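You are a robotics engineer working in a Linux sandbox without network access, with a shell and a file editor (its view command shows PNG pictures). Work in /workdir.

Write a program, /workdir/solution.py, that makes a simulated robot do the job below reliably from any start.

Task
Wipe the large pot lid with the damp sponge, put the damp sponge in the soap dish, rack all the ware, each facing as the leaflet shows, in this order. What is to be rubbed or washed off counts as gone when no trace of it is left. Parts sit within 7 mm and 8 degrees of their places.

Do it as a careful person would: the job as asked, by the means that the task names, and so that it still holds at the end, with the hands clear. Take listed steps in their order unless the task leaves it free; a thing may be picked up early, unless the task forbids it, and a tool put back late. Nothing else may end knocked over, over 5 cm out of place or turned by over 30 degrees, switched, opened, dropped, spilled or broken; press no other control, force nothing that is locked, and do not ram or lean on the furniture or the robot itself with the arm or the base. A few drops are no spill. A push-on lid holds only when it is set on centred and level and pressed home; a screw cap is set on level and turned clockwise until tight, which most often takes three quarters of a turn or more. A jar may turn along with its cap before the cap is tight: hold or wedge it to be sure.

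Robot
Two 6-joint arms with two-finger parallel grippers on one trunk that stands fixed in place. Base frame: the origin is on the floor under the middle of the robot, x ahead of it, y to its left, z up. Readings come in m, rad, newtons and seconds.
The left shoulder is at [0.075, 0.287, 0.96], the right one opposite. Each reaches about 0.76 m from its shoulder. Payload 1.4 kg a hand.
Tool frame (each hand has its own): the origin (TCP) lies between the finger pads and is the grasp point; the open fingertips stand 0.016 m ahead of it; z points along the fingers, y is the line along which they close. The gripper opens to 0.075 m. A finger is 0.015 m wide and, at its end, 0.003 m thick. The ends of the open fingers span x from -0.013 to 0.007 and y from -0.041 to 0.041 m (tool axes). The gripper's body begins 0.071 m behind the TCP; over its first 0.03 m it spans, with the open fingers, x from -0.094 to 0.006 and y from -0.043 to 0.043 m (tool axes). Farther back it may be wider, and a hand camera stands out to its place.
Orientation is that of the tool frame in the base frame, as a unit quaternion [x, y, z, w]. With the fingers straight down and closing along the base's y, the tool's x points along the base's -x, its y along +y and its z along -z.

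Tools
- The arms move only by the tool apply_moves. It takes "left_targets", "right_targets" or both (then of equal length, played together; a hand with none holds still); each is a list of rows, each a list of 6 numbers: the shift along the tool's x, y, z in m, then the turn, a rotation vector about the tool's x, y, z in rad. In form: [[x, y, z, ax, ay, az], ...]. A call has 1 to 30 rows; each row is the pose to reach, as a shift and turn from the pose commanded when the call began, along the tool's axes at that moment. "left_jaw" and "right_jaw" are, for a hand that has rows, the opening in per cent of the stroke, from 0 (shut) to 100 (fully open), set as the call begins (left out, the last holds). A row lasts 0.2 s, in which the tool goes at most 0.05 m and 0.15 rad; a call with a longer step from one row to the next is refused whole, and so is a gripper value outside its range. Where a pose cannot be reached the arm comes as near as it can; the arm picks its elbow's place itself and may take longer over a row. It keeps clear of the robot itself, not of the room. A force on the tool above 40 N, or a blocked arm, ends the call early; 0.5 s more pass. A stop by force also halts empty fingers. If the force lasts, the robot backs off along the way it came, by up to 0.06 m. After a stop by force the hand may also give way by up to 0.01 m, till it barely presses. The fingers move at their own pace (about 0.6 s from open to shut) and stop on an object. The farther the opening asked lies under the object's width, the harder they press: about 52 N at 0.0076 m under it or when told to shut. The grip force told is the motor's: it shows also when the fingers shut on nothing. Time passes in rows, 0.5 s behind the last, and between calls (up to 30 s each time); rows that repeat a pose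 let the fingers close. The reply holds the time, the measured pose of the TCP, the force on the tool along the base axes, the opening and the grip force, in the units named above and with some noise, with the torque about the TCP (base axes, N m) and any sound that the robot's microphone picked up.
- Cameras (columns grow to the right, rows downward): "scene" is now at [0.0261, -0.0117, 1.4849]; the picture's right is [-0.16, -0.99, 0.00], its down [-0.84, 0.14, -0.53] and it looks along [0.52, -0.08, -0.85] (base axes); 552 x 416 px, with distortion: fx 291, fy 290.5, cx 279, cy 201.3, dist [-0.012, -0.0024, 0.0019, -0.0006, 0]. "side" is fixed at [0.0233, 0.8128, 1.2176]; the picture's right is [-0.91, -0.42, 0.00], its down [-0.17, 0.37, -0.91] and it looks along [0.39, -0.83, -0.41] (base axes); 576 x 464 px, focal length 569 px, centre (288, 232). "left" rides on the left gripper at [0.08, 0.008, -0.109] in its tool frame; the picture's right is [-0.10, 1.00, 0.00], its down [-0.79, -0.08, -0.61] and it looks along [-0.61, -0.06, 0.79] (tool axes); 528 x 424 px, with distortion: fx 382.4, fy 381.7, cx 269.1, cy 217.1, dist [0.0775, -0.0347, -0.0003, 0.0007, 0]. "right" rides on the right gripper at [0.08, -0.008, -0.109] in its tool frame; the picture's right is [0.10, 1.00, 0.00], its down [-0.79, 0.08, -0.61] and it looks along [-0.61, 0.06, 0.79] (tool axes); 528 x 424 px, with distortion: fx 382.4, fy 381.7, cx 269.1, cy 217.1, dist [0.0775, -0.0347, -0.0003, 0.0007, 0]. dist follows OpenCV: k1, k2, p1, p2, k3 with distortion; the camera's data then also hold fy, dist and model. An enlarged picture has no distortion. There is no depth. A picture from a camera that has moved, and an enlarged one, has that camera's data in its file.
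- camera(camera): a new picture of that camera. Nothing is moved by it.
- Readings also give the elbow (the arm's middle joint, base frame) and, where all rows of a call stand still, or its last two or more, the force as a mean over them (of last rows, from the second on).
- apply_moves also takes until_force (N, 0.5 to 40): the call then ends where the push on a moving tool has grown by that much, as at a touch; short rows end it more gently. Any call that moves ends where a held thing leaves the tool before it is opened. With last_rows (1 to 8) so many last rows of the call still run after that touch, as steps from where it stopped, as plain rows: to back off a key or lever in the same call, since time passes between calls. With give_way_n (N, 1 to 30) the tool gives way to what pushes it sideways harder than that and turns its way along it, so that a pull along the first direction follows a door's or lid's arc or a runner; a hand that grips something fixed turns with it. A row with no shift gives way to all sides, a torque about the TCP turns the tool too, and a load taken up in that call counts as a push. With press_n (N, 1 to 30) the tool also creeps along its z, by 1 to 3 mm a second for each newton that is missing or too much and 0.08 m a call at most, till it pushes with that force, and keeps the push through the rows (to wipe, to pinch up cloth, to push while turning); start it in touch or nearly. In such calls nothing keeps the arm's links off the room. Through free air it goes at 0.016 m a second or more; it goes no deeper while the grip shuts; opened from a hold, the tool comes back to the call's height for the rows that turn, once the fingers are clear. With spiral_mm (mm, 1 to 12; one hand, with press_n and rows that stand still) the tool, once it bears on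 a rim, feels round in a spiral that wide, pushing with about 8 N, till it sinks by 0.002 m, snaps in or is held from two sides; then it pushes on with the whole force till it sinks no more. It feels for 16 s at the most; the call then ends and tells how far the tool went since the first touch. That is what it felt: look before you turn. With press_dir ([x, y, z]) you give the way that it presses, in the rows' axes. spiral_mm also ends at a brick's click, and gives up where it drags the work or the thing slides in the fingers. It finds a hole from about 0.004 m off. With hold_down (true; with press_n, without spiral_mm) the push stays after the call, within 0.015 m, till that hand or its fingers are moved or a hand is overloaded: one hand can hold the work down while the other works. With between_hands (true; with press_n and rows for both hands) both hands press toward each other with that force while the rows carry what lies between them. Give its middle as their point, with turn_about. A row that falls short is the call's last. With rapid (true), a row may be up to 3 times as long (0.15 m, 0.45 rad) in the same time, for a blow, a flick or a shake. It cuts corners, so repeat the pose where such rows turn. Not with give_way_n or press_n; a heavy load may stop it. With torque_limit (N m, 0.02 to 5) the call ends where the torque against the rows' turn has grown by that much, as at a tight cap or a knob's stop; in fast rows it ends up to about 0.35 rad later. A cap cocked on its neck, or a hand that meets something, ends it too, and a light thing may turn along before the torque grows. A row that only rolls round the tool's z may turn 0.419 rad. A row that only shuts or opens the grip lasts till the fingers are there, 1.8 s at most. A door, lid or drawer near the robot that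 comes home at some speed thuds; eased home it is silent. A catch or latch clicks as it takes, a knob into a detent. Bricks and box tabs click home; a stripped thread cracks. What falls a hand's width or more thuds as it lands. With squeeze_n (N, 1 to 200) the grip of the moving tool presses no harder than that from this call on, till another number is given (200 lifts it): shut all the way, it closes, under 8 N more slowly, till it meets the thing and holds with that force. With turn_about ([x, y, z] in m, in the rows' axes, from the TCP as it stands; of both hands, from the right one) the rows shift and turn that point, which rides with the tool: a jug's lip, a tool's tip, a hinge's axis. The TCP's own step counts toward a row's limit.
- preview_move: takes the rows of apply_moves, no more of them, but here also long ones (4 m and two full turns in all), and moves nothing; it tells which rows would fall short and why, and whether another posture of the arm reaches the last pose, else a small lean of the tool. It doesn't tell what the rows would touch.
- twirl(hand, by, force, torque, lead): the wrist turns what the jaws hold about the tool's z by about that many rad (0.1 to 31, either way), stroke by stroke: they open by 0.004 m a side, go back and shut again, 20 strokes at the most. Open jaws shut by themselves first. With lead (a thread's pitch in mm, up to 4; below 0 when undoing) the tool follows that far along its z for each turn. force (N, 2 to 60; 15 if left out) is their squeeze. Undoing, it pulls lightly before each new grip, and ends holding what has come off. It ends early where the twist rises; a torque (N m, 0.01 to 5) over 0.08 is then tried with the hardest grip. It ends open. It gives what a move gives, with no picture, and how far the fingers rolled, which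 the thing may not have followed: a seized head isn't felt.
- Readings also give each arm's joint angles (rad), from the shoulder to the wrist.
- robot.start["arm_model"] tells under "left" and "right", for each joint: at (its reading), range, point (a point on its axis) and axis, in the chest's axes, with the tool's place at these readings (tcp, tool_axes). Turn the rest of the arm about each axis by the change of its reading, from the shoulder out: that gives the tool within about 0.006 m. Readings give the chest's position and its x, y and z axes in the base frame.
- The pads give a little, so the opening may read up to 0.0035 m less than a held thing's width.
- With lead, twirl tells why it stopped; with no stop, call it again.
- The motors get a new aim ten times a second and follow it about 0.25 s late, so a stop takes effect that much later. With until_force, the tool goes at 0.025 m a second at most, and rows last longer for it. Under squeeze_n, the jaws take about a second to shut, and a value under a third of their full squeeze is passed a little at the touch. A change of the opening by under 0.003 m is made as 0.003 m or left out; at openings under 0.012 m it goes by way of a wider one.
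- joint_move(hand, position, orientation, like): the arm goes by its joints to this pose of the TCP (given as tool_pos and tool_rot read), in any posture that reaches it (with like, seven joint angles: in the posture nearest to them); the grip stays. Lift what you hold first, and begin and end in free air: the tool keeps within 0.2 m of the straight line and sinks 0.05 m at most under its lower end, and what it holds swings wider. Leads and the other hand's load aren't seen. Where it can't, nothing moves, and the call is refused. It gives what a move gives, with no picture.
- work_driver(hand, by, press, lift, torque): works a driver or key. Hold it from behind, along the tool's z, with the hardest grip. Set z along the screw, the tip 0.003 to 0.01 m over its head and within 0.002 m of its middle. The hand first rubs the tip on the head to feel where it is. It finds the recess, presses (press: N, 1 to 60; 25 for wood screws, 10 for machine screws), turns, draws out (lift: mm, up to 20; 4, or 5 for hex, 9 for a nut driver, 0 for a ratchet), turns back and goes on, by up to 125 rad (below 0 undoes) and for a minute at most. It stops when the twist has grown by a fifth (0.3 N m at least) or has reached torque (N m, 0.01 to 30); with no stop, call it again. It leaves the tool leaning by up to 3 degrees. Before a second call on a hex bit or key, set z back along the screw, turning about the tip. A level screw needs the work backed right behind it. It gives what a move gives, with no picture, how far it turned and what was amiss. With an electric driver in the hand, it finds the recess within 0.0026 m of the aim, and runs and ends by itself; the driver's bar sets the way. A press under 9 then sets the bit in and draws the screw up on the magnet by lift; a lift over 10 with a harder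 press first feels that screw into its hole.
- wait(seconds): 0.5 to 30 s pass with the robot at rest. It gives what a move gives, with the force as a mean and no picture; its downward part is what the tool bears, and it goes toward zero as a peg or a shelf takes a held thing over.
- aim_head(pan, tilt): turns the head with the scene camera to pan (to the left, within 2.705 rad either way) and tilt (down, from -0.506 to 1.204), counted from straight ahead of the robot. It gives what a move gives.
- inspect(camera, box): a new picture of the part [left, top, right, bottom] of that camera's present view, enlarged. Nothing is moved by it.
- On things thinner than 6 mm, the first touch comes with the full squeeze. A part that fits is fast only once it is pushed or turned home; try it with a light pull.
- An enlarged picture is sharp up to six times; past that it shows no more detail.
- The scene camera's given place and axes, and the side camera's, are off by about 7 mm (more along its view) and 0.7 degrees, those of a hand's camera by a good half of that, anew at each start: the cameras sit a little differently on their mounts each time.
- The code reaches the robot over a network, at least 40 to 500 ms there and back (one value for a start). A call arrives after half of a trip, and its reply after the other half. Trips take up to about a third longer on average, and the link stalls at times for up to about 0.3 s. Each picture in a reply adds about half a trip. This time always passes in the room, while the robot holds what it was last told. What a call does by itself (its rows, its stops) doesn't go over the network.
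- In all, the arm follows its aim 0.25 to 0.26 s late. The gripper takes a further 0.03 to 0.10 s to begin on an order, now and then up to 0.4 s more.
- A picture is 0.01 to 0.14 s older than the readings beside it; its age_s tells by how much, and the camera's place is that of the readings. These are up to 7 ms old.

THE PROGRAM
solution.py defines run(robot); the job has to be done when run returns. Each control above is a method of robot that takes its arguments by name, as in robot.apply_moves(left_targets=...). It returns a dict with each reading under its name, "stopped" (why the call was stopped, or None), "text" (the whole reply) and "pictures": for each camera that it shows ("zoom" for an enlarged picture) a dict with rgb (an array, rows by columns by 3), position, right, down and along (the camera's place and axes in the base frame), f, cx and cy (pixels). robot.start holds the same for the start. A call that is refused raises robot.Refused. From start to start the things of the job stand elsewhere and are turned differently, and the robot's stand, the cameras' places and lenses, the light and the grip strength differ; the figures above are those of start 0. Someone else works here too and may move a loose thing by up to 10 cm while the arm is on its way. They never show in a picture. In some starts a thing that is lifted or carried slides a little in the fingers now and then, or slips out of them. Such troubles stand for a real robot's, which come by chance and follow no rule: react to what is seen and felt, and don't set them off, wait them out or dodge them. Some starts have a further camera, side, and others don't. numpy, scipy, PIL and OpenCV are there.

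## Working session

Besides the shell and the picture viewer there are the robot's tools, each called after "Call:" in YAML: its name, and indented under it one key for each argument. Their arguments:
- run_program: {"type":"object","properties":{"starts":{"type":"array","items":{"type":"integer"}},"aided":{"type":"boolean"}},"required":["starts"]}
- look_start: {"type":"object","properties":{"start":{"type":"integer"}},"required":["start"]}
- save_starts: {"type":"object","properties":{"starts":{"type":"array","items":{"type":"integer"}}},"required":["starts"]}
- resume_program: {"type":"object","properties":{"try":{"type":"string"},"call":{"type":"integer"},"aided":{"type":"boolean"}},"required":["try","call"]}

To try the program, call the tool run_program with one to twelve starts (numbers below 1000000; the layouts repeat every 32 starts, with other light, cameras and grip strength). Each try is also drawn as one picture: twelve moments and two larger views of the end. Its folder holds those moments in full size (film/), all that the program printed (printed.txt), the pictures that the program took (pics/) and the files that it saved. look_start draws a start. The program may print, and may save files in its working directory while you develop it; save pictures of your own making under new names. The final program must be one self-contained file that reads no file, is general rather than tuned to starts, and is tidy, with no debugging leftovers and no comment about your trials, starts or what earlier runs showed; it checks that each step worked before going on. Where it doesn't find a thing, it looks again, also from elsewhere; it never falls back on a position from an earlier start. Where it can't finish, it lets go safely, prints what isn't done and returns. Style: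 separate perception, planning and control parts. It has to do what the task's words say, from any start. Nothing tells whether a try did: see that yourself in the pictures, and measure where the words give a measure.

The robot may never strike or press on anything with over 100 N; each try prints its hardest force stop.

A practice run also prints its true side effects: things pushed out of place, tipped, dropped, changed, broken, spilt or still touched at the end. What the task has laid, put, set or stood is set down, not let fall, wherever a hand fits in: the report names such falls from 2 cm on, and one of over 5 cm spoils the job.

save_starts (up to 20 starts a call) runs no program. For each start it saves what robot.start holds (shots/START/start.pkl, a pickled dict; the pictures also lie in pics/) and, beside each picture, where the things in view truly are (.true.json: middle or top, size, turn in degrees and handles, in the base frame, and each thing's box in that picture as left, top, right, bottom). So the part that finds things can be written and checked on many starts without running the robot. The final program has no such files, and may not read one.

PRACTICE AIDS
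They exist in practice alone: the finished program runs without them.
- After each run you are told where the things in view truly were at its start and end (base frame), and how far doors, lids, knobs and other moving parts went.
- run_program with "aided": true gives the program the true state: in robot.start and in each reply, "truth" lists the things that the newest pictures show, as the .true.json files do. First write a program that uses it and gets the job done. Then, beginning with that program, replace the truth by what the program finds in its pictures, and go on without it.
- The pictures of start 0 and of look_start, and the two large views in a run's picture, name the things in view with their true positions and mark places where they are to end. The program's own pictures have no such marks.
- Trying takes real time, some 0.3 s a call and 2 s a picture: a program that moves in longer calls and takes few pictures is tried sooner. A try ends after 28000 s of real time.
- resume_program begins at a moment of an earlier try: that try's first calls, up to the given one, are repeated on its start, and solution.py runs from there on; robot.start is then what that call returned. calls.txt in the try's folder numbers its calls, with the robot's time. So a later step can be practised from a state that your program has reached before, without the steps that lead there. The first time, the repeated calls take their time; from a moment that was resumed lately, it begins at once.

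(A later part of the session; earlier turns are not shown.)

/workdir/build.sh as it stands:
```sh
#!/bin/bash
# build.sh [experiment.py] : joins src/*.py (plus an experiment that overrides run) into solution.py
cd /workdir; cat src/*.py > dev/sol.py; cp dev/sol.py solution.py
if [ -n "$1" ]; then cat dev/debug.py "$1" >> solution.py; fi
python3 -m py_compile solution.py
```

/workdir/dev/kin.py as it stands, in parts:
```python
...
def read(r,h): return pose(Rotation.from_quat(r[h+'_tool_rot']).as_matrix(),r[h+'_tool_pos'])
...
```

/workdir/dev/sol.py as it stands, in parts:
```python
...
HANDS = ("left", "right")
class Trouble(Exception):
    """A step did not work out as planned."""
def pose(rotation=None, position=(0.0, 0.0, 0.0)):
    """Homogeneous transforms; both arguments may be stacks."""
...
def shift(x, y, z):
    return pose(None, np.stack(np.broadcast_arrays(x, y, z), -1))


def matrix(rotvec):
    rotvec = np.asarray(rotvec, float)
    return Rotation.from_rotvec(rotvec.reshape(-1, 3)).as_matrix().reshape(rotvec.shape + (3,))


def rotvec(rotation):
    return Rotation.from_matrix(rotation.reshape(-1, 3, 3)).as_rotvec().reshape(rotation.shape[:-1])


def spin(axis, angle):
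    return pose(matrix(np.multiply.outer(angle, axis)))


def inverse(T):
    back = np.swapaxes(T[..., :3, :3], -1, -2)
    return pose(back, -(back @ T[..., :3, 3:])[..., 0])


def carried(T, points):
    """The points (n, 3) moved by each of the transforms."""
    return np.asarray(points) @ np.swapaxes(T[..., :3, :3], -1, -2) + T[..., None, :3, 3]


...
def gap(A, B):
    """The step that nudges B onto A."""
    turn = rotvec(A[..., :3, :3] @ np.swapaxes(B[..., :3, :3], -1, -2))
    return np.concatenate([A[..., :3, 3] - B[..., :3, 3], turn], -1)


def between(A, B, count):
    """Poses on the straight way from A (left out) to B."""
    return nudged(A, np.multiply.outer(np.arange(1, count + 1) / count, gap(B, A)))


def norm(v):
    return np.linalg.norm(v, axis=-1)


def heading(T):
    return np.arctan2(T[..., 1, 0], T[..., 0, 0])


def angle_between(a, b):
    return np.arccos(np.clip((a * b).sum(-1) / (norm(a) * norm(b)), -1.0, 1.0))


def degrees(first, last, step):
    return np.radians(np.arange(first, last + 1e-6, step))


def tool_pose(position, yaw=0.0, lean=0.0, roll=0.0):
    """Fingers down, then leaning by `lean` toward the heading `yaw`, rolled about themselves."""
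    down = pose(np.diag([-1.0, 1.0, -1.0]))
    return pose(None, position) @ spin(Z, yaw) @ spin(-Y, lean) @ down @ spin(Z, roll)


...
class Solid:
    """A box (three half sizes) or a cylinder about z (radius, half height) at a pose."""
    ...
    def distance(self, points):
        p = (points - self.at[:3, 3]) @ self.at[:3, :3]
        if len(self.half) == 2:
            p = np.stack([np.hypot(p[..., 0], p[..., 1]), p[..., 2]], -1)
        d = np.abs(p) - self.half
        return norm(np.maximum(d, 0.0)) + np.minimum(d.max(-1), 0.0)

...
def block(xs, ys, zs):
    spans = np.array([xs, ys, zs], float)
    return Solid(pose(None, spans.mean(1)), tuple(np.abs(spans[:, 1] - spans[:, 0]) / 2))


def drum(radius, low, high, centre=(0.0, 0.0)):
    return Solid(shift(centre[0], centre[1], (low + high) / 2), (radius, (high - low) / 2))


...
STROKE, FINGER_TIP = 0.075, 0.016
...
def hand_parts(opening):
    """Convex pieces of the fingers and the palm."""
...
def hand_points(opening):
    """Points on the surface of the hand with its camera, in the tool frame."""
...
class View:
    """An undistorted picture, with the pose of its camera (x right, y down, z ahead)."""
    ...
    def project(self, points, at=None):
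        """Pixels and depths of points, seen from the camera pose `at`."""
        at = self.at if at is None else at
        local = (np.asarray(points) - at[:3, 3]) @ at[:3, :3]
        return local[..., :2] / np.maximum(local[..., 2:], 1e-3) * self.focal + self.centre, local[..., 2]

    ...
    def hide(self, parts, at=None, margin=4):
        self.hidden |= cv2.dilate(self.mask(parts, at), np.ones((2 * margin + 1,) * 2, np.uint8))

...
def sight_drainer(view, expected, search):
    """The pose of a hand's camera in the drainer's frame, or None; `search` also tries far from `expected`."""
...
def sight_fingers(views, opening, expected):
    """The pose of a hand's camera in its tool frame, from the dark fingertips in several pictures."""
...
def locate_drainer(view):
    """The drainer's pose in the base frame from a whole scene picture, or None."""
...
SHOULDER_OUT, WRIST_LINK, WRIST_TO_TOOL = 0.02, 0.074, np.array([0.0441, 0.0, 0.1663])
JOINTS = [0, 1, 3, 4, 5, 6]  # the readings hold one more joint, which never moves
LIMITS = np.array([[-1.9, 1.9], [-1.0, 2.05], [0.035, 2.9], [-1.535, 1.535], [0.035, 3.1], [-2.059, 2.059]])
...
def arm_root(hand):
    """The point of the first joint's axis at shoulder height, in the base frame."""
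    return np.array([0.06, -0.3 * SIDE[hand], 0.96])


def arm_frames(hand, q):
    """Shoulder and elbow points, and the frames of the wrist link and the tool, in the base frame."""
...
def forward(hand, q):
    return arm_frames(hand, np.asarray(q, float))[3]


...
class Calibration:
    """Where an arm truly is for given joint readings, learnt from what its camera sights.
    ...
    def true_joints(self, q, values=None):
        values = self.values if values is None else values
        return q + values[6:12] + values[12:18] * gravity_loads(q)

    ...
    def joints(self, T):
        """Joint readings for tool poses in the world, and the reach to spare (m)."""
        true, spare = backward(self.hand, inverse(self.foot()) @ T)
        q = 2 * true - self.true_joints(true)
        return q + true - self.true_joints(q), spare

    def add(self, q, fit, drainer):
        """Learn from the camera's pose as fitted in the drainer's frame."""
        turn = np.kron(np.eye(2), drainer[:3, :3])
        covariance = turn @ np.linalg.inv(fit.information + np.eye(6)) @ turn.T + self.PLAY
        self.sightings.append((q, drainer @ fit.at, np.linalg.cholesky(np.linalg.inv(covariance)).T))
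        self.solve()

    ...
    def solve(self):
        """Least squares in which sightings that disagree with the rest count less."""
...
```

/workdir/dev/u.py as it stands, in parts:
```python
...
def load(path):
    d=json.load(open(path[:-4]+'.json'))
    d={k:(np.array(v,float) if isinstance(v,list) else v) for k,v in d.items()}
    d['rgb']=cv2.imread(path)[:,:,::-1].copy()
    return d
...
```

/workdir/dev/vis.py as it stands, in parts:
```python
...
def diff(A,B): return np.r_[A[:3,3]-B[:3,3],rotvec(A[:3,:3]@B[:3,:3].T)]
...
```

View /workdir/pics/m.png

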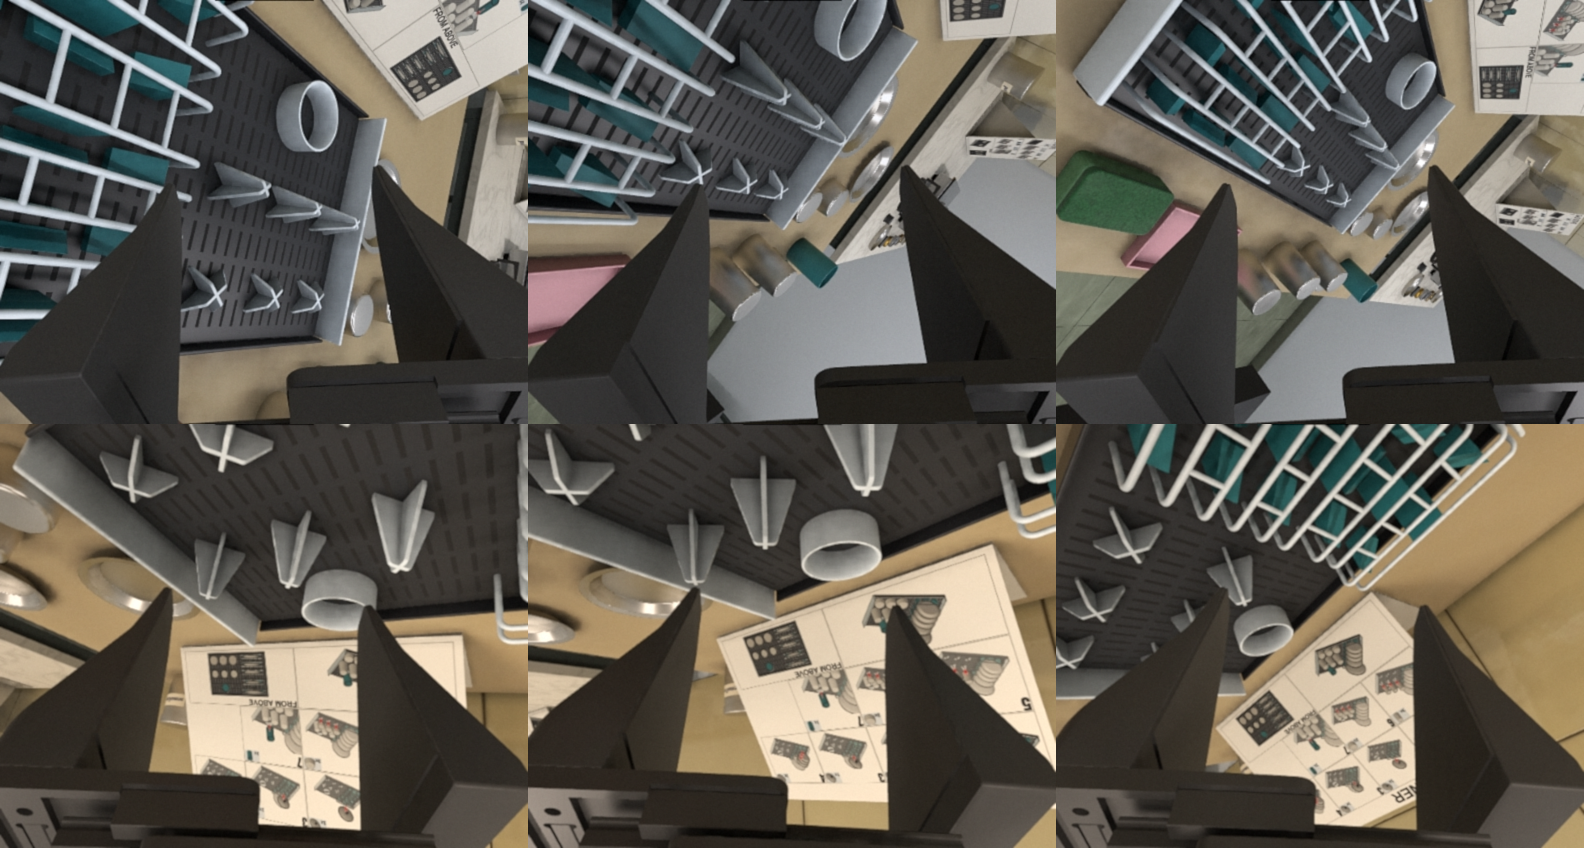

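```bash
cd /workdir; cat > src/50_planning.py <<'E'
# ======================================================================================
# Planning: clearance, reach and routes
# ======================================================================================

LINK_RADIUS, FAR = 0.036, 0.05


def clearance(points, solids):
    """The least distance of each set of points (..., n, 3) from the solids, up to FAR."""
    sets = points.reshape((-1,) + points.shape[-2:])
    low, high, least = sets.min(1), sets.max(1), np.full(len(sets), FAR + LINK_RADIUS)
    for solid in solids:
        hull = solid.hull()
        near = norm(np.maximum(np.maximum(hull.min(0) - high, low - hull.max(0)), 0.0)) < least
        if near.any():
            least[near] = np.minimum(least[near], solid.distance(sets[near]).min(1))
    return least.reshape(points.shape[:-2])


def off_segment(points, a, b):
    """The least distance of each set of points from its segment."""
    a, along = a[..., None, :], (b - a)[..., None, :]
    share = np.clip(((points - a) * along).sum(-1) / (along ** 2).sum(-1), 0.0, 1.0)
    return norm(points - a - share[..., None] * along).min(-1)


def link(a, b):
    axis = np.cross(Z, b - a)
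    return Solid(pose(matrix(axis / max(norm(axis), 1e-9) * angle_between(Z, b - a)), (a + b) / 2),
                 (LINK_RADIUS, norm(b - a) / 2 + LINK_RADIUS))


def robot_solids(base):
    """The robot's deck, the feet of its arms and its mast."""
    solids = [block((-0.4, 0.16), (-0.46, 0.46), (0.0, 0.865)), drum(0.05, 0.8, 1.6)]
    return [s.moved(base) for s in solids + [drum(0.055, 0.8, 1.0, arm_root(hand)[:2]) for hand in HANDS]]


def arm_solids(calibration, q):
    shoulder, elbow, wrist, tool = arm_frames(calibration.hand, calibration.true_joints(q))
    solids = [link(shoulder, elbow), link(elbow, wrist[:3, 3]), link(wrist[:3, 3], tool[:3, 3] - tool[:3, :3] @ WRIST_TO_TOOL),
              block((-0.096, 0.007), (-0.06, 0.06), (-0.2, -0.03)).moved(tool),
              block((-0.05, 0.007), (-0.045, 0.045), (-0.03, FINGER_TIP)).moved(tool),
              block((0.0, 0.105), (-0.022, 0.022), (-0.14, -0.1)).moved(tool)]
    return [s.moved(calibration.foot()) for s in solids]


class Planner:
    """Reach, clearance and routes for one arm among given solids."""

    def __init__(self, calibration, solids):
        self.calibration, self.solids = calibration, solids
        self.random = np.random.default_rng(0)

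    def ease(self, T):
        """How far tool poses lie within the arm's limits (rad; below zero is out of reach)."""
        q, spare = self.calibration.joints(T)
        bend = np.sign(spare) * np.sqrt(15.0 * np.abs(spare)) - 0.2
        wrist = np.pi / 2 - 0.12 - np.abs(q[..., 4] - np.pi / 2)
        return np.minimum(np.minimum(q - LIMITS[:, 0], LIMITS[:, 1] - q).min(-1) - 0.02, np.minimum(bend, wrist))

    def room_at(self, q, body):
        """The clearance of the arm and of `body` (points in the tool frame) at joint readings."""
        shoulder, elbow, wrist, tool = arm_frames(self.calibration.hand, self.calibration.true_joints(q))
        foot, wrist, points = self.calibration.foot(), wrist[..., :3, 3], carried(tool, body)
        knuckle = tool[..., :3, 3] - tool[..., :3, :3] @ WRIST_TO_TOOL
        spine = np.stack([wrist + share * (elbow - wrist) for share in (0.0, 0.15, 0.3, 0.5)]
                         + [knuckle, (wrist + knuckle) / 2], -2)
        own = np.minimum(off_segment(points, shoulder, elbow) - 0.045, off_segment(points, elbow, wrist) - 0.015)
        return np.minimum.reduce([clearance(carried(foot, points), self.solids), own,
                                  clearance(carried(foot, spine), self.solids) - LINK_RADIUS])

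    def room(self, T, body):
        return self.room_at(self.calibration.joints(T)[0], body)

    def route(self, start, goal, body):
        """Corner points in joint space of a short way that keeps its distance."""
        ends = np.array([start, goal])
        margins = np.minimum(self.room_at(ends, body), 0.03)
        tools = self.calibration.tool(ends)
        lifted = [[q for q, T in zip(self.calibration.joints(raised)[0], raised) if self.ease(T) > 0] + [end]
                  for end, tool in zip(ends, tools)
                  for raised in [np.array([shift(0.0, 0.0, up) @ tool @ shift(0.0, 0.0, -back)
                                           for up in (0.03, 0.07, 0.12) for back in (0.0, 0.05)])]]
        for count, spread in ((1, 0.0), (40, 0.25), (80, 0.45), (160, 0.7), (300, 0.9)):
            first, last = (np.array(qs)[self.random.integers(len(qs), size=count)] if spread else end[None]
                           for qs, end in zip(lifted, ends))
            middle = (first + last) / 2 + spread * self.random.normal(size=(count, 6)) * [0.5, 0.7, 0.7, 1, 1, 1]
            middle = np.clip(middle, [-1.8, -0.6, 0.5, -1.5, 0.2, -2.0], LIMITS[:, 1] - [0.1, 0.1, 0.3, 0.04, 0.17, 0.05])
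            ways = np.stack(np.broadcast_arrays(start, first, middle if spread else (first + last) / 2, last, goal), 1)
            for way in ways[np.argsort(norm(np.diff(ways, axis=1)).sum(1))]:
                qs = np.vstack([start, subdivided(self.calibration.hand, way, 0.02, 0.08)])
                moved = np.r_[0.0, np.cumsum(norm(np.diff(self.calibration.tool(qs)[:, :3, 3], axis=0)))]
                needed = np.minimum(np.minimum(margins[0] + 0.15 * moved, margins[1] + 0.15 * (moved[-1] - moved)), 0.03) - 0.004
                if all((self.room_at(qs[part], body) > needed[part]).all() for part in (np.s_[::4], np.s_[:])):
                    return way
        raise Trouble("no clear way for the arm")


def subdivided(hand, way, length, angle):
    """Joint readings along a way (its start left out) in steps of at most this length and angle."""
    out = []
    for a, b in zip(way, way[1:]):
        probe = forward(hand, np.linspace(a, b, 9))
        steps = gap(probe[1:], probe[:-1]) * 8
        count = max(norm(steps[:, :3]).max() / length, norm(steps[:, 3:]).max() / angle, np.abs(b - a).max() / angle)
        out += list(np.linspace(a, b, int(np.ceil(count)) + 1)[1:])
    return np.array(out or [way[-1]])


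def looking_poses(planner, drainer, count):
    """Varied tool poses from which the hand's camera has a good view of the drainer."""
    n, draw = 6000, planner.random.uniform
    tools = tool_pose(np.zeros(3), draw(-1.6, 1.6, n), draw(-0.5, 0.9, n), draw(-1.9, 1.9, n))
    cameras = tools @ planner.calibration.mount()
    sight = cameras[:, :3, 2] - 0.25 * cameras[:, :3, 1]
    aims = carried(drainer, np.c_[draw(-0.06, 0.03, n), draw(-0.06, 0.1, n), np.full(n, 0.04)])
    tools[:, :3, 3] = aims - sight * draw(0.2, 0.38, (n, 1)) - cameras[:, :3, 3]
    tools = tools[(sight[:, 2] < -0.55) & (planner.ease(tools) > 0.05)]
    tools = tools[planner.room(tools, hand_points(STROKE)) > 0.035]
    q = planner.calibration.joints(tools)[0]
    chosen = [int(np.argmax((tools @ planner.calibration.mount())[:, 2, 3] - 0.05 * np.abs(q[:, 5])))]
    while len(chosen) < count:
        chosen.append(int(norm((q[:, None] - q[chosen]) * [3, 2, 1.5, 1, 1, 0.7]).min(1).argmax()))
    ordered = chosen[:1]
    while len(ordered) < count:
        ordered.append(min(set(chosen) - set(ordered), key=lambda i: norm(q[i] - q[ordered[-1]])))
    return tools[ordered]


E
cat > src/70_control.py <<'E'
# ======================================================================================
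# Control
# ======================================================================================

class Arm:
    """One arm's readings and moves.  Poses are true poses of the tool in the world."""

    FRICTION = np.array([0.001, 0.004, 0.005, 0.009, 0.009, 0.009])  # how far each joint trails its command

    def __init__(self, robot, hand, base):
        self.robot, self.hand = robot, hand
        self.note(robot.start)
        mount = inverse(forward(hand, self.q)) @ View(robot.start["pictures"][hand]).told
        self.calibration = Calibration(hand, base, mount)
        self.aim, self.command, self.lead, self.trim = self.q, self.q, np.zeros(6), np.zeros(6)
        self.jaw = STROKE

    def note(self, reply):
        self.q = np.array(reply[f"{self.hand}_joint angles"])[JOINTS]
        self.opening, self.force = reply[f"{self.hand}_opening"], np.array(reply[f"{self.hand}_wrist_force"])
        self.stopped = reply.get("stopped")

    @property
    def at(self):
        return self.calibration.tool(self.q)

    def play(self, qs, jaw=None, **options):
        """Run through joint readings, a row for each, with the joints' friction made up for."""
        self.jaw = self.jaw if jaw is None else float(np.clip(jaw, 0.0, STROKE))
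        commands = [self.command]
        for q in qs:
            self.lead = np.clip(self.lead + 3 * (q - self.aim), -self.FRICTION, self.FRICTION)
            self.aim = q
            commands.append(q + self.lead + self.trim)
        for first in range(0, len(qs), 30):
            tools = forward(self.hand, commands[first:first + 31])
            relative = inverse(tools[0]) @ tools[1:]
            rows = np.c_[relative[:, :3, 3], rotvec(relative[:, :3, :3])].tolist()
            self.note(self.robot.apply_moves(**{f"{self.hand}_targets": rows, f"{self.hand}_jaw": 100 * self.jaw / STROKE}, **options))
            self.command = commands[first + len(rows)]
            if self.stopped:
                self.aim, self.command, self.lead, self.trim = self.q, self.q, np.zeros(6), np.zeros(6)
                return False
        return True

    def settle(self, tolerance=0.001, tries=4):
        """Correct the command until the tool is at its aim."""
        for _ in range(tries):
            miss = gap(forward(self.hand, self.aim), forward(self.hand, self.q))
            if norm(miss[:3]) < tolerance and norm(miss[3:]) < 10 * tolerance:
                return
            short = np.clip(self.aim - self.q, -0.05, 0.05)
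            self.trim = self.trim + short
            self.lead = np.clip(self.lead + 2 * short, -self.FRICTION, self.FRICTION)
            self.play([self.aim])

    def follow(self, poses, speed=0.06, jaw=None, **options):
        """Move on straight lines through poses, at about this speed (m/s); tells whether it got there."""
        last, qs = self.calibration.tool(self.aim), []
        for T in poses:
            step = gap(T, last)
            count = int(np.ceil(max(norm(step[:3]), 0.2 * norm(step[3:]), 1e-4) / (0.2 * speed)))
            qs += list(self.calibration.joints(between(last, T, count))[0])
            last = T
        return self.play(subdivided(self.hand, [self.aim] + qs, 0.035, 0.11), jaw, **options)

    def travel(self, way, jaw=None):
        """Go along a planned way, slowly at both ends."""
        qs = subdivided(self.hand, np.vstack([self.aim, way[1:]]), 0.033, 0.11)
        ends = np.vstack([self.aim, qs])
        if not self.play(np.vstack([(ends[0] + ends[1]) / 2, qs[:-1], (ends[-2] + ends[-1]) / 2, qs[-1], qs[-1]]), jaw):
            raise Trouble(f"the {self.hand} arm was stopped on its way")

    def grip(self, opening, squeeze=None):
        self.play([self.aim], opening, **({} if squeeze is None else {"squeeze_n": squeeze}))

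    def look(self):
        """A picture from the hand's camera, with the hand masked out."""
        view = View(self.robot.camera(camera=self.hand)["pictures"][self.hand])
        view.hide(hand_parts(self.opening), self.calibration.mount(), 4 if self.calibration.mount_fit else 12)
        view.at = self.at @ self.calibration.mount()
        return view


E
cat > dev/debug.py <<'E'


import pickle, os, sys, time
np.set_printoptions(precision=2, suppress=True, linewidth=200)
LOG = open('log.txt', 'a')
def log(*a):
    print(*a, file=LOG, flush=True)
class Spy:
    def __init__(s, robot, n=0):
        s.r, s.n, s.start, s.Refused, s.t, s.calls = robot, n, robot.start, robot.Refused, 0, []
    def __getattr__(s, k):
        if k.startswith('__'): raise AttributeError(k)
        f = getattr(s.r, k)
        def g(**kw):
            s.n += 1
            r = f(**kw); s.last = r; s.t = r.get('t', s.t)
            extra = [l for l in r['text'].split('\n') if not l.startswith(('t:', 'left_', 'right_', 'chest', 'head'))]
            if k not in ('camera', 'inspect') and (r.get('stopped') or extra): log('  call', s.n, k, 't', s.t, r.get('stopped'), extra)
            return r
        return g
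E
cat > dev/e1.py <<'E'
PARKS={'left':tool_pose([0.2,0.55,0.25],1.0),'right':tool_pose([0.15,-0.6,0.25],-1.2)}
def run(robot):
    robot=Spy(robot)
    base=shift(0,0,-0.742)
    arms={h:Arm(robot,h,base) for h in HANDS}
    J=[]
    op=Arm.play
    def play(s,*a,**k):
        r=op(s,*a,**k);J.append((s.hand,s.aim,s.command,s.q,s.lead,s.trim));return r
    Arm.play=play
    def planner(h,extra):
        o=arms['left' if h=='right' else 'right']
        return Planner(arms[h].calibration,robot_solids(base)+arm_solids(o.calibration,o.q)+extra)
    def go(h,T,extra):
        a=arms[h];t=time.time();w=planner(h,extra).route(a.aim,a.calibration.joints(T)[0],hand_points(STROKE));t=time.time()-t;a.travel(w)
        e=gap(T,a.at)*1000
        return e,t
    low=[block((0.1,1.2),(-1,1),(-0.1,0.1))]
    for h in HANDS: log(h,go(h,PARKS[h],low))
    pic=robot.camera(camera='scene')['pictures']['scene'];v=View(pic)
    R=locate_drainer(v);D=shift(R[0,3],R[1,3],0)@spin(Z,heading(R));base=D@inverse(R);v.at=base@v.told
    log('rack',D[:3,3]*1000,np.degrees(heading(D)),gap(base,np.eye(4))*1000)
    for a in arms.values(): a.calibration.base=base
    tiles=[]
    for x in (-0.22,0.06):
        for y in (-0.52,-0.26,0,0.26,0.52):
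            c=v.project(np.array([D[0,3]+x,D[1,3]+y,0.02]))[0]
            c=np.clip(c,[62,47],[v.width-62,v.height-47])
            tiles.append(robot.inspect(camera='scene',box=[int(c[0]-61),int(c[1]-46),int(c[0]+61),int(c[1]+46)])['pictures']['zoom'])
    extra=low+[block((D[0,3]+0.15,1.3),(-0.7,0.4),(0,0.32))]
    sights=[]
    for h in HANDS:
        a=arms[h];vs=[]
        for i,T in enumerate(looking_poses(planner(h,extra),D,8)):
            e,t=go(h,T,extra);q0=a.q;a.settle();e2=gap(T,a.at)*1000
            view=a.look();vs.append(view);sights.append((h,a.q,robot.last['pictures'][h]))
            ex=inverse(D)@view.at;f=sight_drainer(view,ex,len(a.calibration.sightings)<2) or sight_drainer(view,ex,True)
            if f: a.calibration.add(a.q,f,D)
            log(h,i,'e',e,'e2',e2,round(t,2),f and (round(f.share,2),f.count,gap(f.at,ex)*1000))
        m=a.calibration.mount_fit=sight_fingers(vs,a.opening,a.calibration.nominal_mount);a.calibration.solve()
        log(h,m and m.share,a.calibration.values*1000)
        go(h,PARKS[h],extra)
    pickle.dump(dict(J=J,pic=pic,tiles=tiles,D=D,base=base,sights=sights,start=robot.start,values={h:arms[h].calibration.values for h in HANDS}),open('data.pkl','wb'))
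    print('done',robot.n,robot.t)
E
./build.sh dev/e1.py; cd dev; python3 - <<'E'
from sol import *
import pickle
for s in range(32):
    st=pickle.load(open(f'../shots/{s}/start.pkl','rb'))
    o=[]
    for h in HANDS:
        q=np.array(st[h+'_joint angles'])[JOINTS];T=forward(h,q)
        o+=[np.round((T[:3,3]-st[h+'_tool_pos'])*1000,1),np.round(T[:3,3],2)]
    print(s,*o,st['head pan, tilt'],list(st['pictures']),st['pictures']['scene']['rgb'].shape,st['pictures']['scene']['f'],st['pictures']['left']['rgb'].shape,st['pictures']['left']['f'])
E
```

```text
0 [-0.  -0.   0.2] [0.26 0.09 1.  ] [-0.2  0.2 -0.3] [ 0.24 -0.48  0.97] [-0.161, 1.014] ['scene', 'right', 'left', 'side'] (416, 552, 3) 291.0 (424, 528, 3) 382.4
1 [-0.   0.4  0.5] [0.32 0.23 0.97] [-0.  -0.3 -0.1] [ 0.29 -0.42  0.97] [-0.045, 0.967] ['scene', 'right', 'left', 'side'] (416, 552, 3) 232.5 (424, 528, 3) 382.4
2 [-0.5  0.   0. ] [0.32 0.23 1.01] [-0.1  0.4  0.4] [ 0.29 -0.42  0.97] [-0.08, 1.016] ['scene', 'right', 'left', 'side'] (416, 552, 3) 261.0 (424, 528, 3) 382.4
3 [ 0.3  0.1 -0. ] [0.3  0.26 0.97] [ 0.1  0.1 -0. ] [ 0.31 -0.37  0.97] [-0.023, 0.949] ['scene', 'right', 'left', 'side'] (416, 552, 3) 255.9 (424, 528, 3) 382.4
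4 [-0.  -0.3  0.5] [0.26 0.08 1.02] [-0.   0.2  0.2] [ 0.24 -0.48  0.97] [-0.199, 1.063] ['scene', 'right', 'left', 'side'] (416, 552, 3) 234.6 (424, 528, 3) 382.4
5 [ 0.2 -0.2 -0. ] [0.3  0.14 0.97] [-0.1  0.1 -0.1] [ 0.27 -0.44  1.02] [-0.038, 0.927] ['scene', 'right', 'left', 'side'] (416, 552, 3) 228.9 (424, 528, 3) 382.4
6 [-0.3 -0.3 -0. ] [0.31 0.34 0.97] [-0.3  0.  -0.2] [ 0.3  -0.39  0.97] [0.005, 0.981] ['scene', 'right', 'left', 'side'] (416, 552, 3) 242.3 (424, 528, 3) 382.4
7 [ 0.2  0.1 -0.1] [0.33 0.22 0.97] [-0.2 -0.1  0.5] [ 0.29 -0.41  0.97] [0.005, 1.023] ['scene', 'right', 'left', 'side'] (416, 552, 3) 298.7 (424, 528, 3) 382.4
8 [ 0.2 -0.2 -0.1] [0.34 0.25 1.01] [ 0.  -0.  -0.2] [ 0.28 -0.43  0.97] [-0.129, 1.033] ['scene', 'right', 'left', 'side'] (416, 552, 3) 294.7 (424, 528, 3) 382.4
9 [-0.2 -0.2 -0.2] [0.29 0.16 1.03] [-0.3 -0.2 -0.1] [ 0.27 -0.44  0.97] [-0.11, 1.058] ['scene', 'right', 'left', 'side'] (416, 552, 3) 253.3 (424, 528, 3) 382.4
10 [ 0.4  0.3 -0.2] [0.3  0.14 0.97] [-0.2 -0.5  0.3] [ 0.26 -0.46  1.  ] [-0.138, 1.019] ['scene', 'right', 'left', 'side'] (416, 552, 3) 263.8 (424, 528, 3) 382.4
11 [ 0.1 -0.1 -0. ] [0.3  0.25 0.97] [-0.5 -0.1 -0.2] [ 0.29 -0.41  0.97] [-0.009, 0.923] ['scene', 'right', 'left', 'side'] (416, 552, 3) 232.1 (424, 528, 3) 382.4
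12 [-0.   0.2  0.3] [0.31 0.24 0.97] [-0.   0.2  0. ] [ 0.28 -0.43  0.97] [-0.056, 0.944] ['scene', 'right', 'left', 'side'] (416, 552, 3) 291.5 (424, 528, 3) 382.4
13 [-0.2 -0.1 -0.1] [0.3  0.16 0.97] [-0.6 -0.1 -0.1] [ 0.28 -0.43  0.97] [-0.065, 1.058] ['scene', 'right', 'left', 'side'] (416, 552, 3) 276.8 (424, 528, 3) 382.4
14 [-0.  -0.3  0. ] [0.25 0.47 0.97] [-0.3 -0.3  0. ] [ 0.26 -0.45  0.97] [-0.195, 1.126] ['scene', 'right', 'left', 'side'] (416, 552, 3) 234.1 (424, 528, 3) 382.4
15 [ 0.2 -0.1  0.1] [0.33 0.22 0.97] [-0.6  0.1 -0.1] [ 0.29 -0.41  1.  ] [0.03, 0.962] ['scene', 'right', 'left', 'side'] (416, 552, 3) 264.3 (424, 528, 3) 382.4
16 [-0.  -0.  -0.3] [0.3  0.15 1.02] [-0.1 -0.6  0.2] [ 0.26 -0.46  0.97] [-0.173, 0.976] ['scene', 'right', 'left', 'side'] (416, 552, 3) 279.4 (424, 528, 3) 382.4
17 [ 0.  -0.1  0.2] [0.33 0.22 0.97] [-0.3 -0.3 -0. ] [ 0.27 -0.44  0.97] [-0.113, 1.012] ['scene', 'right', 'left', 'side'] (416, 552, 3) 286.8 (424, 528, 3) 382.4
18 [-0.3  0.1  0.1] [0.28 0.17 1.  ] [-0.4 -0.1  0. ] [ 0.29 -0.41  0.97] [-0.098, 1.011] ['scene', 'right', 'left', 'side'] (416, 552, 3) 251.0 (424, 528, 3) 382.4
19 [ 0.1 -0.2  0. ] [0.31 0.14 0.97] [-0.  -0.3 -0.3] [ 0.28 -0.44  0.97] [-0.103, 1.065] ['scene', 'right', 'left', 'side'] (416, 552, 3) 273.9 (424, 528, 3) 382.4
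20 [0.1 0.1 0.1] [0.32 0.24 1.01] [-0.2 -0.1 -0.3] [ 0.3  -0.39  0.97] [-0.03, 1.038] ['scene', 'right', 'left', 'side'] (416, 552, 3) 251.5 (424, 528, 3) 382.4
21 [-0.1  0.1 -0.4] [0.3  0.26 1.  ] [-0.2 -0.3  0.1] [ 0.29 -0.41  0.97] [-0.007, 0.86] ['scene', 'right', 'left', 'side'] (416, 552, 3) 294.7 (424, 528, 3) 382.4
22 [-0.3  0.1 -0.1] [0.34 0.2  0.97] [-0.   0.3  0.1] [ 0.29 -0.41  1.01] [-0.061, 1.171] ['scene', 'right', 'left', 'side'] (416, 552, 3) 227.4 (424, 528, 3) 382.4
23 [-0.4 -0.1 -0.1] [0.33 0.31 0.97] [-0.4 -0.  -0.1] [ 0.29 -0.4   0.97] [0.016, 1.005] ['scene', 'right', 'left', 'side'] (416, 552, 3) 228.5 (424, 528, 3) 382.4
24 [ 0.2 -0.1 -0.2] [0.33 0.22 0.97] [ 0.1  0.2 -0.1] [ 0.29 -0.41  1.02] [-0.122, 0.955] ['scene', 'right', 'left', 'side'] (416, 552, 3) 231.6 (424, 528, 3) 382.4
25 [-0.3  0.1 -0.3] [0.34 0.2  0.97] [-0.1  0.1 -0.6] [ 0.28 -0.44  0.97] [-0.058, 0.918] ['scene', 'right', 'left', 'side'] (416, 552, 3) 289.1 (424, 528, 3) 382.4
26 [-0.3 -0.1 -0.5] [0.34 0.2  0.97] [ 0.  -0.2 -0.1] [ 0.28 -0.44  0.97] [-0.169, 0.911] ['scene', 'right', 'left', 'side'] (416, 552, 3) 267.1 (424, 528, 3) 382.4
27 [0.1 0.3 0.1] [0.29 0.27 0.97] [-0.4  0.1 -0.2] [ 0.3  -0.38  0.97] [-0.023, 1.063] ['scene', 'right', 'left', 'side'] (416, 552, 3) 230.2 (424, 528, 3) 382.4
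28 [-0.1 -0.3  0.3] [0.31 0.12 0.97] [-0.3  0.1 -0.5] [ 0.24 -0.49  0.97] [-0.173, 1.059] ['scene', 'right', 'left', 'side'] (416, 552, 3) 281.8 (424, 528, 3) 382.4
29 [-0.3 -0.2 -0.3] [0.35 0.19 0.97] [0.  0.  0.1] [ 0.28 -0.44  1.02] [-0.086, 0.963] ['scene', 'right', 'left', 'side'] (416, 552, 3) 233.4 (424, 528, 3) 382.4
30 [ 0.   0.3 -0. ] [0.32 0.23 1.01] [-0.5  0.2 -0.1] [ 0.28 -0.43  0.97] [-0.059, 1.011] ['scene', 'right', 'left', 'side'] (416, 552, 3) 259.8 (424, 528, 3) 382.4
31 [ 0.  -0.4  0. ] [0.3  0.14 1.  ] [-0.1 -0.   0.1] [ 0.26 -0.46  0.99] [-0.112, 1.005] ['scene', 'right', 'left', 'side'] (416, 552, 3) 261.4 (424, 528, 3) 382.4
```

Call:
run_program:
  starts: [0]

```text
start 0: the program crashed; ended at 16 s after 14 calls; force stops 0; side effects: none; picture: runs/009_start0/film.png
truly, at the start (base frame, m): 
truly, at the end (base frame, m): 
Traceback (most recent call last):
  File "solution.py", line 891, in run
    for i,T in enumerate(looking_poses(planner(h,extra),D,8)):
                         ~~~~~~~~~~~~~^^^^^^^^^^^^^^^^^^^^^^
  File "solution.py", line 750, in looking_poses
    ordered.append(min(set(chosen) - set(ordered), key=lambda i: norm(q[i] - q[ordered[-1]])))
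                   ~~~^^^^^^^^^^^^^^^^^^^^^^^^^^^^^^^^^^^^^^^^^^^^^^^^^^^^^^^^^^^^^^^^^^^^^^^
ValueError: min() iterable argument is empty
```

```bash
cd /workdir; cat runs/009_start0/log.txt; cd dev; cat > t14.py <<'E'
from sol import *
import pickle,time
np.set_printoptions(precision=2,suppress=True,linewidth=170)
st=pickle.load(open('../shots/0/start.pkl','rb'))
base=shift(0,0,-0.742)
for rx,ry in((0.61,-0.13),(0.70,-0.16),(0.70,0.06)):
  D=shift(rx,ry,0)
  for h in HANDS:
    q=np.array(st[h+'_joint angles'])[JOINTS]
    cal=Calibration(h,base,inverse(forward(h,q))@View(st['pictures'][h]).told)
    pl=Planner(cal,robot_solids(base)+[block((0.1,1.2),(-1,1),(-0.1,0.1)),block((D[0,3]+0.15,1.3),(-0.7,0.4),(0,0.32))])
    n, draw = 6000, pl.random.uniform
    tools = tool_pose(np.zeros(3), draw(-1.6, 1.6, n), draw(-0.5, 0.9, n), draw(-1.9, 1.9, n))
    cameras = tools @ cal.mount()
    sight = cameras[:, :3, 2] - 0.25 * cameras[:, :3, 1]
    aims = carried(D, np.c_[draw(-0.06, 0.03, n), draw(-0.06, 0.1, n), np.full(n, 0.04)])
    tools[:, :3, 3] = aims - sight * draw(0.2, 0.38, (n, 1)) - cameras[:, :3, 3]
    a=sight[:,2]<-0.55;b=pl.ease(tools)>0.05;c=pl.room(tools,hand_points(STROKE))>0.035
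    print(h,a.sum(),b.sum(),c.sum(),(a&b).sum(),(a&b&c).sum(),np.sort(pl.room(tools[a&b],hand_points(STROKE)))[-5:]*1000)
E
python3 t14.py
```

```text
  call 1 apply_moves t 6.9 None ["left joints allow a turn about the tool's z of: [1.92, -2.269]"]
  call 2 apply_moves t 8.6 None ["left joints allow a turn about the tool's z of: [2.094, -2.094]"]
left (array([-0.11,  2.08,  0.35,  7.03,  0.3 , -2.01]), 0.2719686031341553)
  call 3 apply_moves t 13.0 None ["right joints allow a turn about the tool's z of: [2.094, -2.094]"]
right (array([-0.73,  1.28, -1.05,  1.92,  2.45, -4.  ]), 0.03882622718811035)
rack [ 605.33 -127.97    0.  ] -0.15204456159235347 [  10.61  -14.09 -758.51  -18.6   -14.11    0.13]
left 5310 712 10 384 9 [35.23 35.26 35.37 35.38 35.62]
right 5318 1510 4 1078 4 [34.93 35.07 35.29 35.35 35.63]
left 5310 240 1 86 0 [34.23 34.38 34.5  34.75 34.99]
right 5318 902 7 540 6 [35.12 35.17 35.3  35.32 35.34]
left 5310 788 5 446 5 [35.03 35.25 35.26 35.57 35.75]
right 5318 389 2 181 1 [34.46 34.48 34.49 34.8  35.53]
```

```bash
cd /workdir; python3 - <<'E'
p='src/50_planning.py'; s=open(p).read()
old=s[s.index("        own = np.minimum(off_segment"):s.index("    def room(self, T")]
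new='''        own = np.minimum(off_segment(points, shoulder, elbow) - 0.06, off_segment(points, elbow, wrist) - 0.04)
        return np.minimum.reduce([clearance(carried(foot, points), self.solids), np.where(own < 0, own, FAR),
                                  clearance(carried(foot, spine), self.solids) - LINK_RADIUS])

'''
open(p,'w').write(s.replace(old,new))
p='dev/e1.py'; s=open(p).read()
s=s.replace("base=D@inverse(R);v.at=base@v.told","base=shift(0,0,-R[2,3]);v.at=D@inverse(R)@v.told")
s=s.replace("gap(base,np.eye(4))*1000","gap(base@R,D)*1000,R[2,3]")
open(p,'w').write(s)
p='dev/debug.py'; s=open(p).read()
s=s.replace("'chest', 'head'))","'chest', 'head', 'left joints allow', 'right joints allow'))")
open(p,'w').write(s)
E
./build.sh dev/e1.py; cd dev; python3 t14.py
```

```text
left 5310 712 167 384 125 [50. 50. 50. 50. 50.]
right 5318 1510 319 1078 287 [50. 50. 50. 50. 50.]
left 5310 240 151 86 32 [50. 50. 50. 50. 50.]
right 5318 902 206 540 175 [50. 50. 50. 50. 50.]
left 5310 788 185 446 144 [50. 50. 50. 50. 50.]
right 5318 389 160 181 66 [50. 50. 50. 50. 50.]
```

Call:
run_program:
  starts: [0,16,18]

```text
start 0: the program ran to its end; ended at 139 s after 91 calls; force stops 0; side effects: none; picture: runs/010_start0/film.png
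truly, at the start (base frame, m): 
truly, at the end (base frame, m): 
done 91 138.8

start 16: the program ran to its end; ended at 136 s after 96 calls; force stops 0; side effects: none; picture: runs/010_start16/film.png
truly, at the start (base frame, m): 
truly, at the end (base frame, m): 
done 96 136.4

start 18: the program ran to its end; ended at 164 s after 105 calls; force stops 0; side effects: none; picture: runs/010_start18/film.png
truly, at the start (base frame, m): 
truly, at the end (base frame, m): 
done 105 163.7
```

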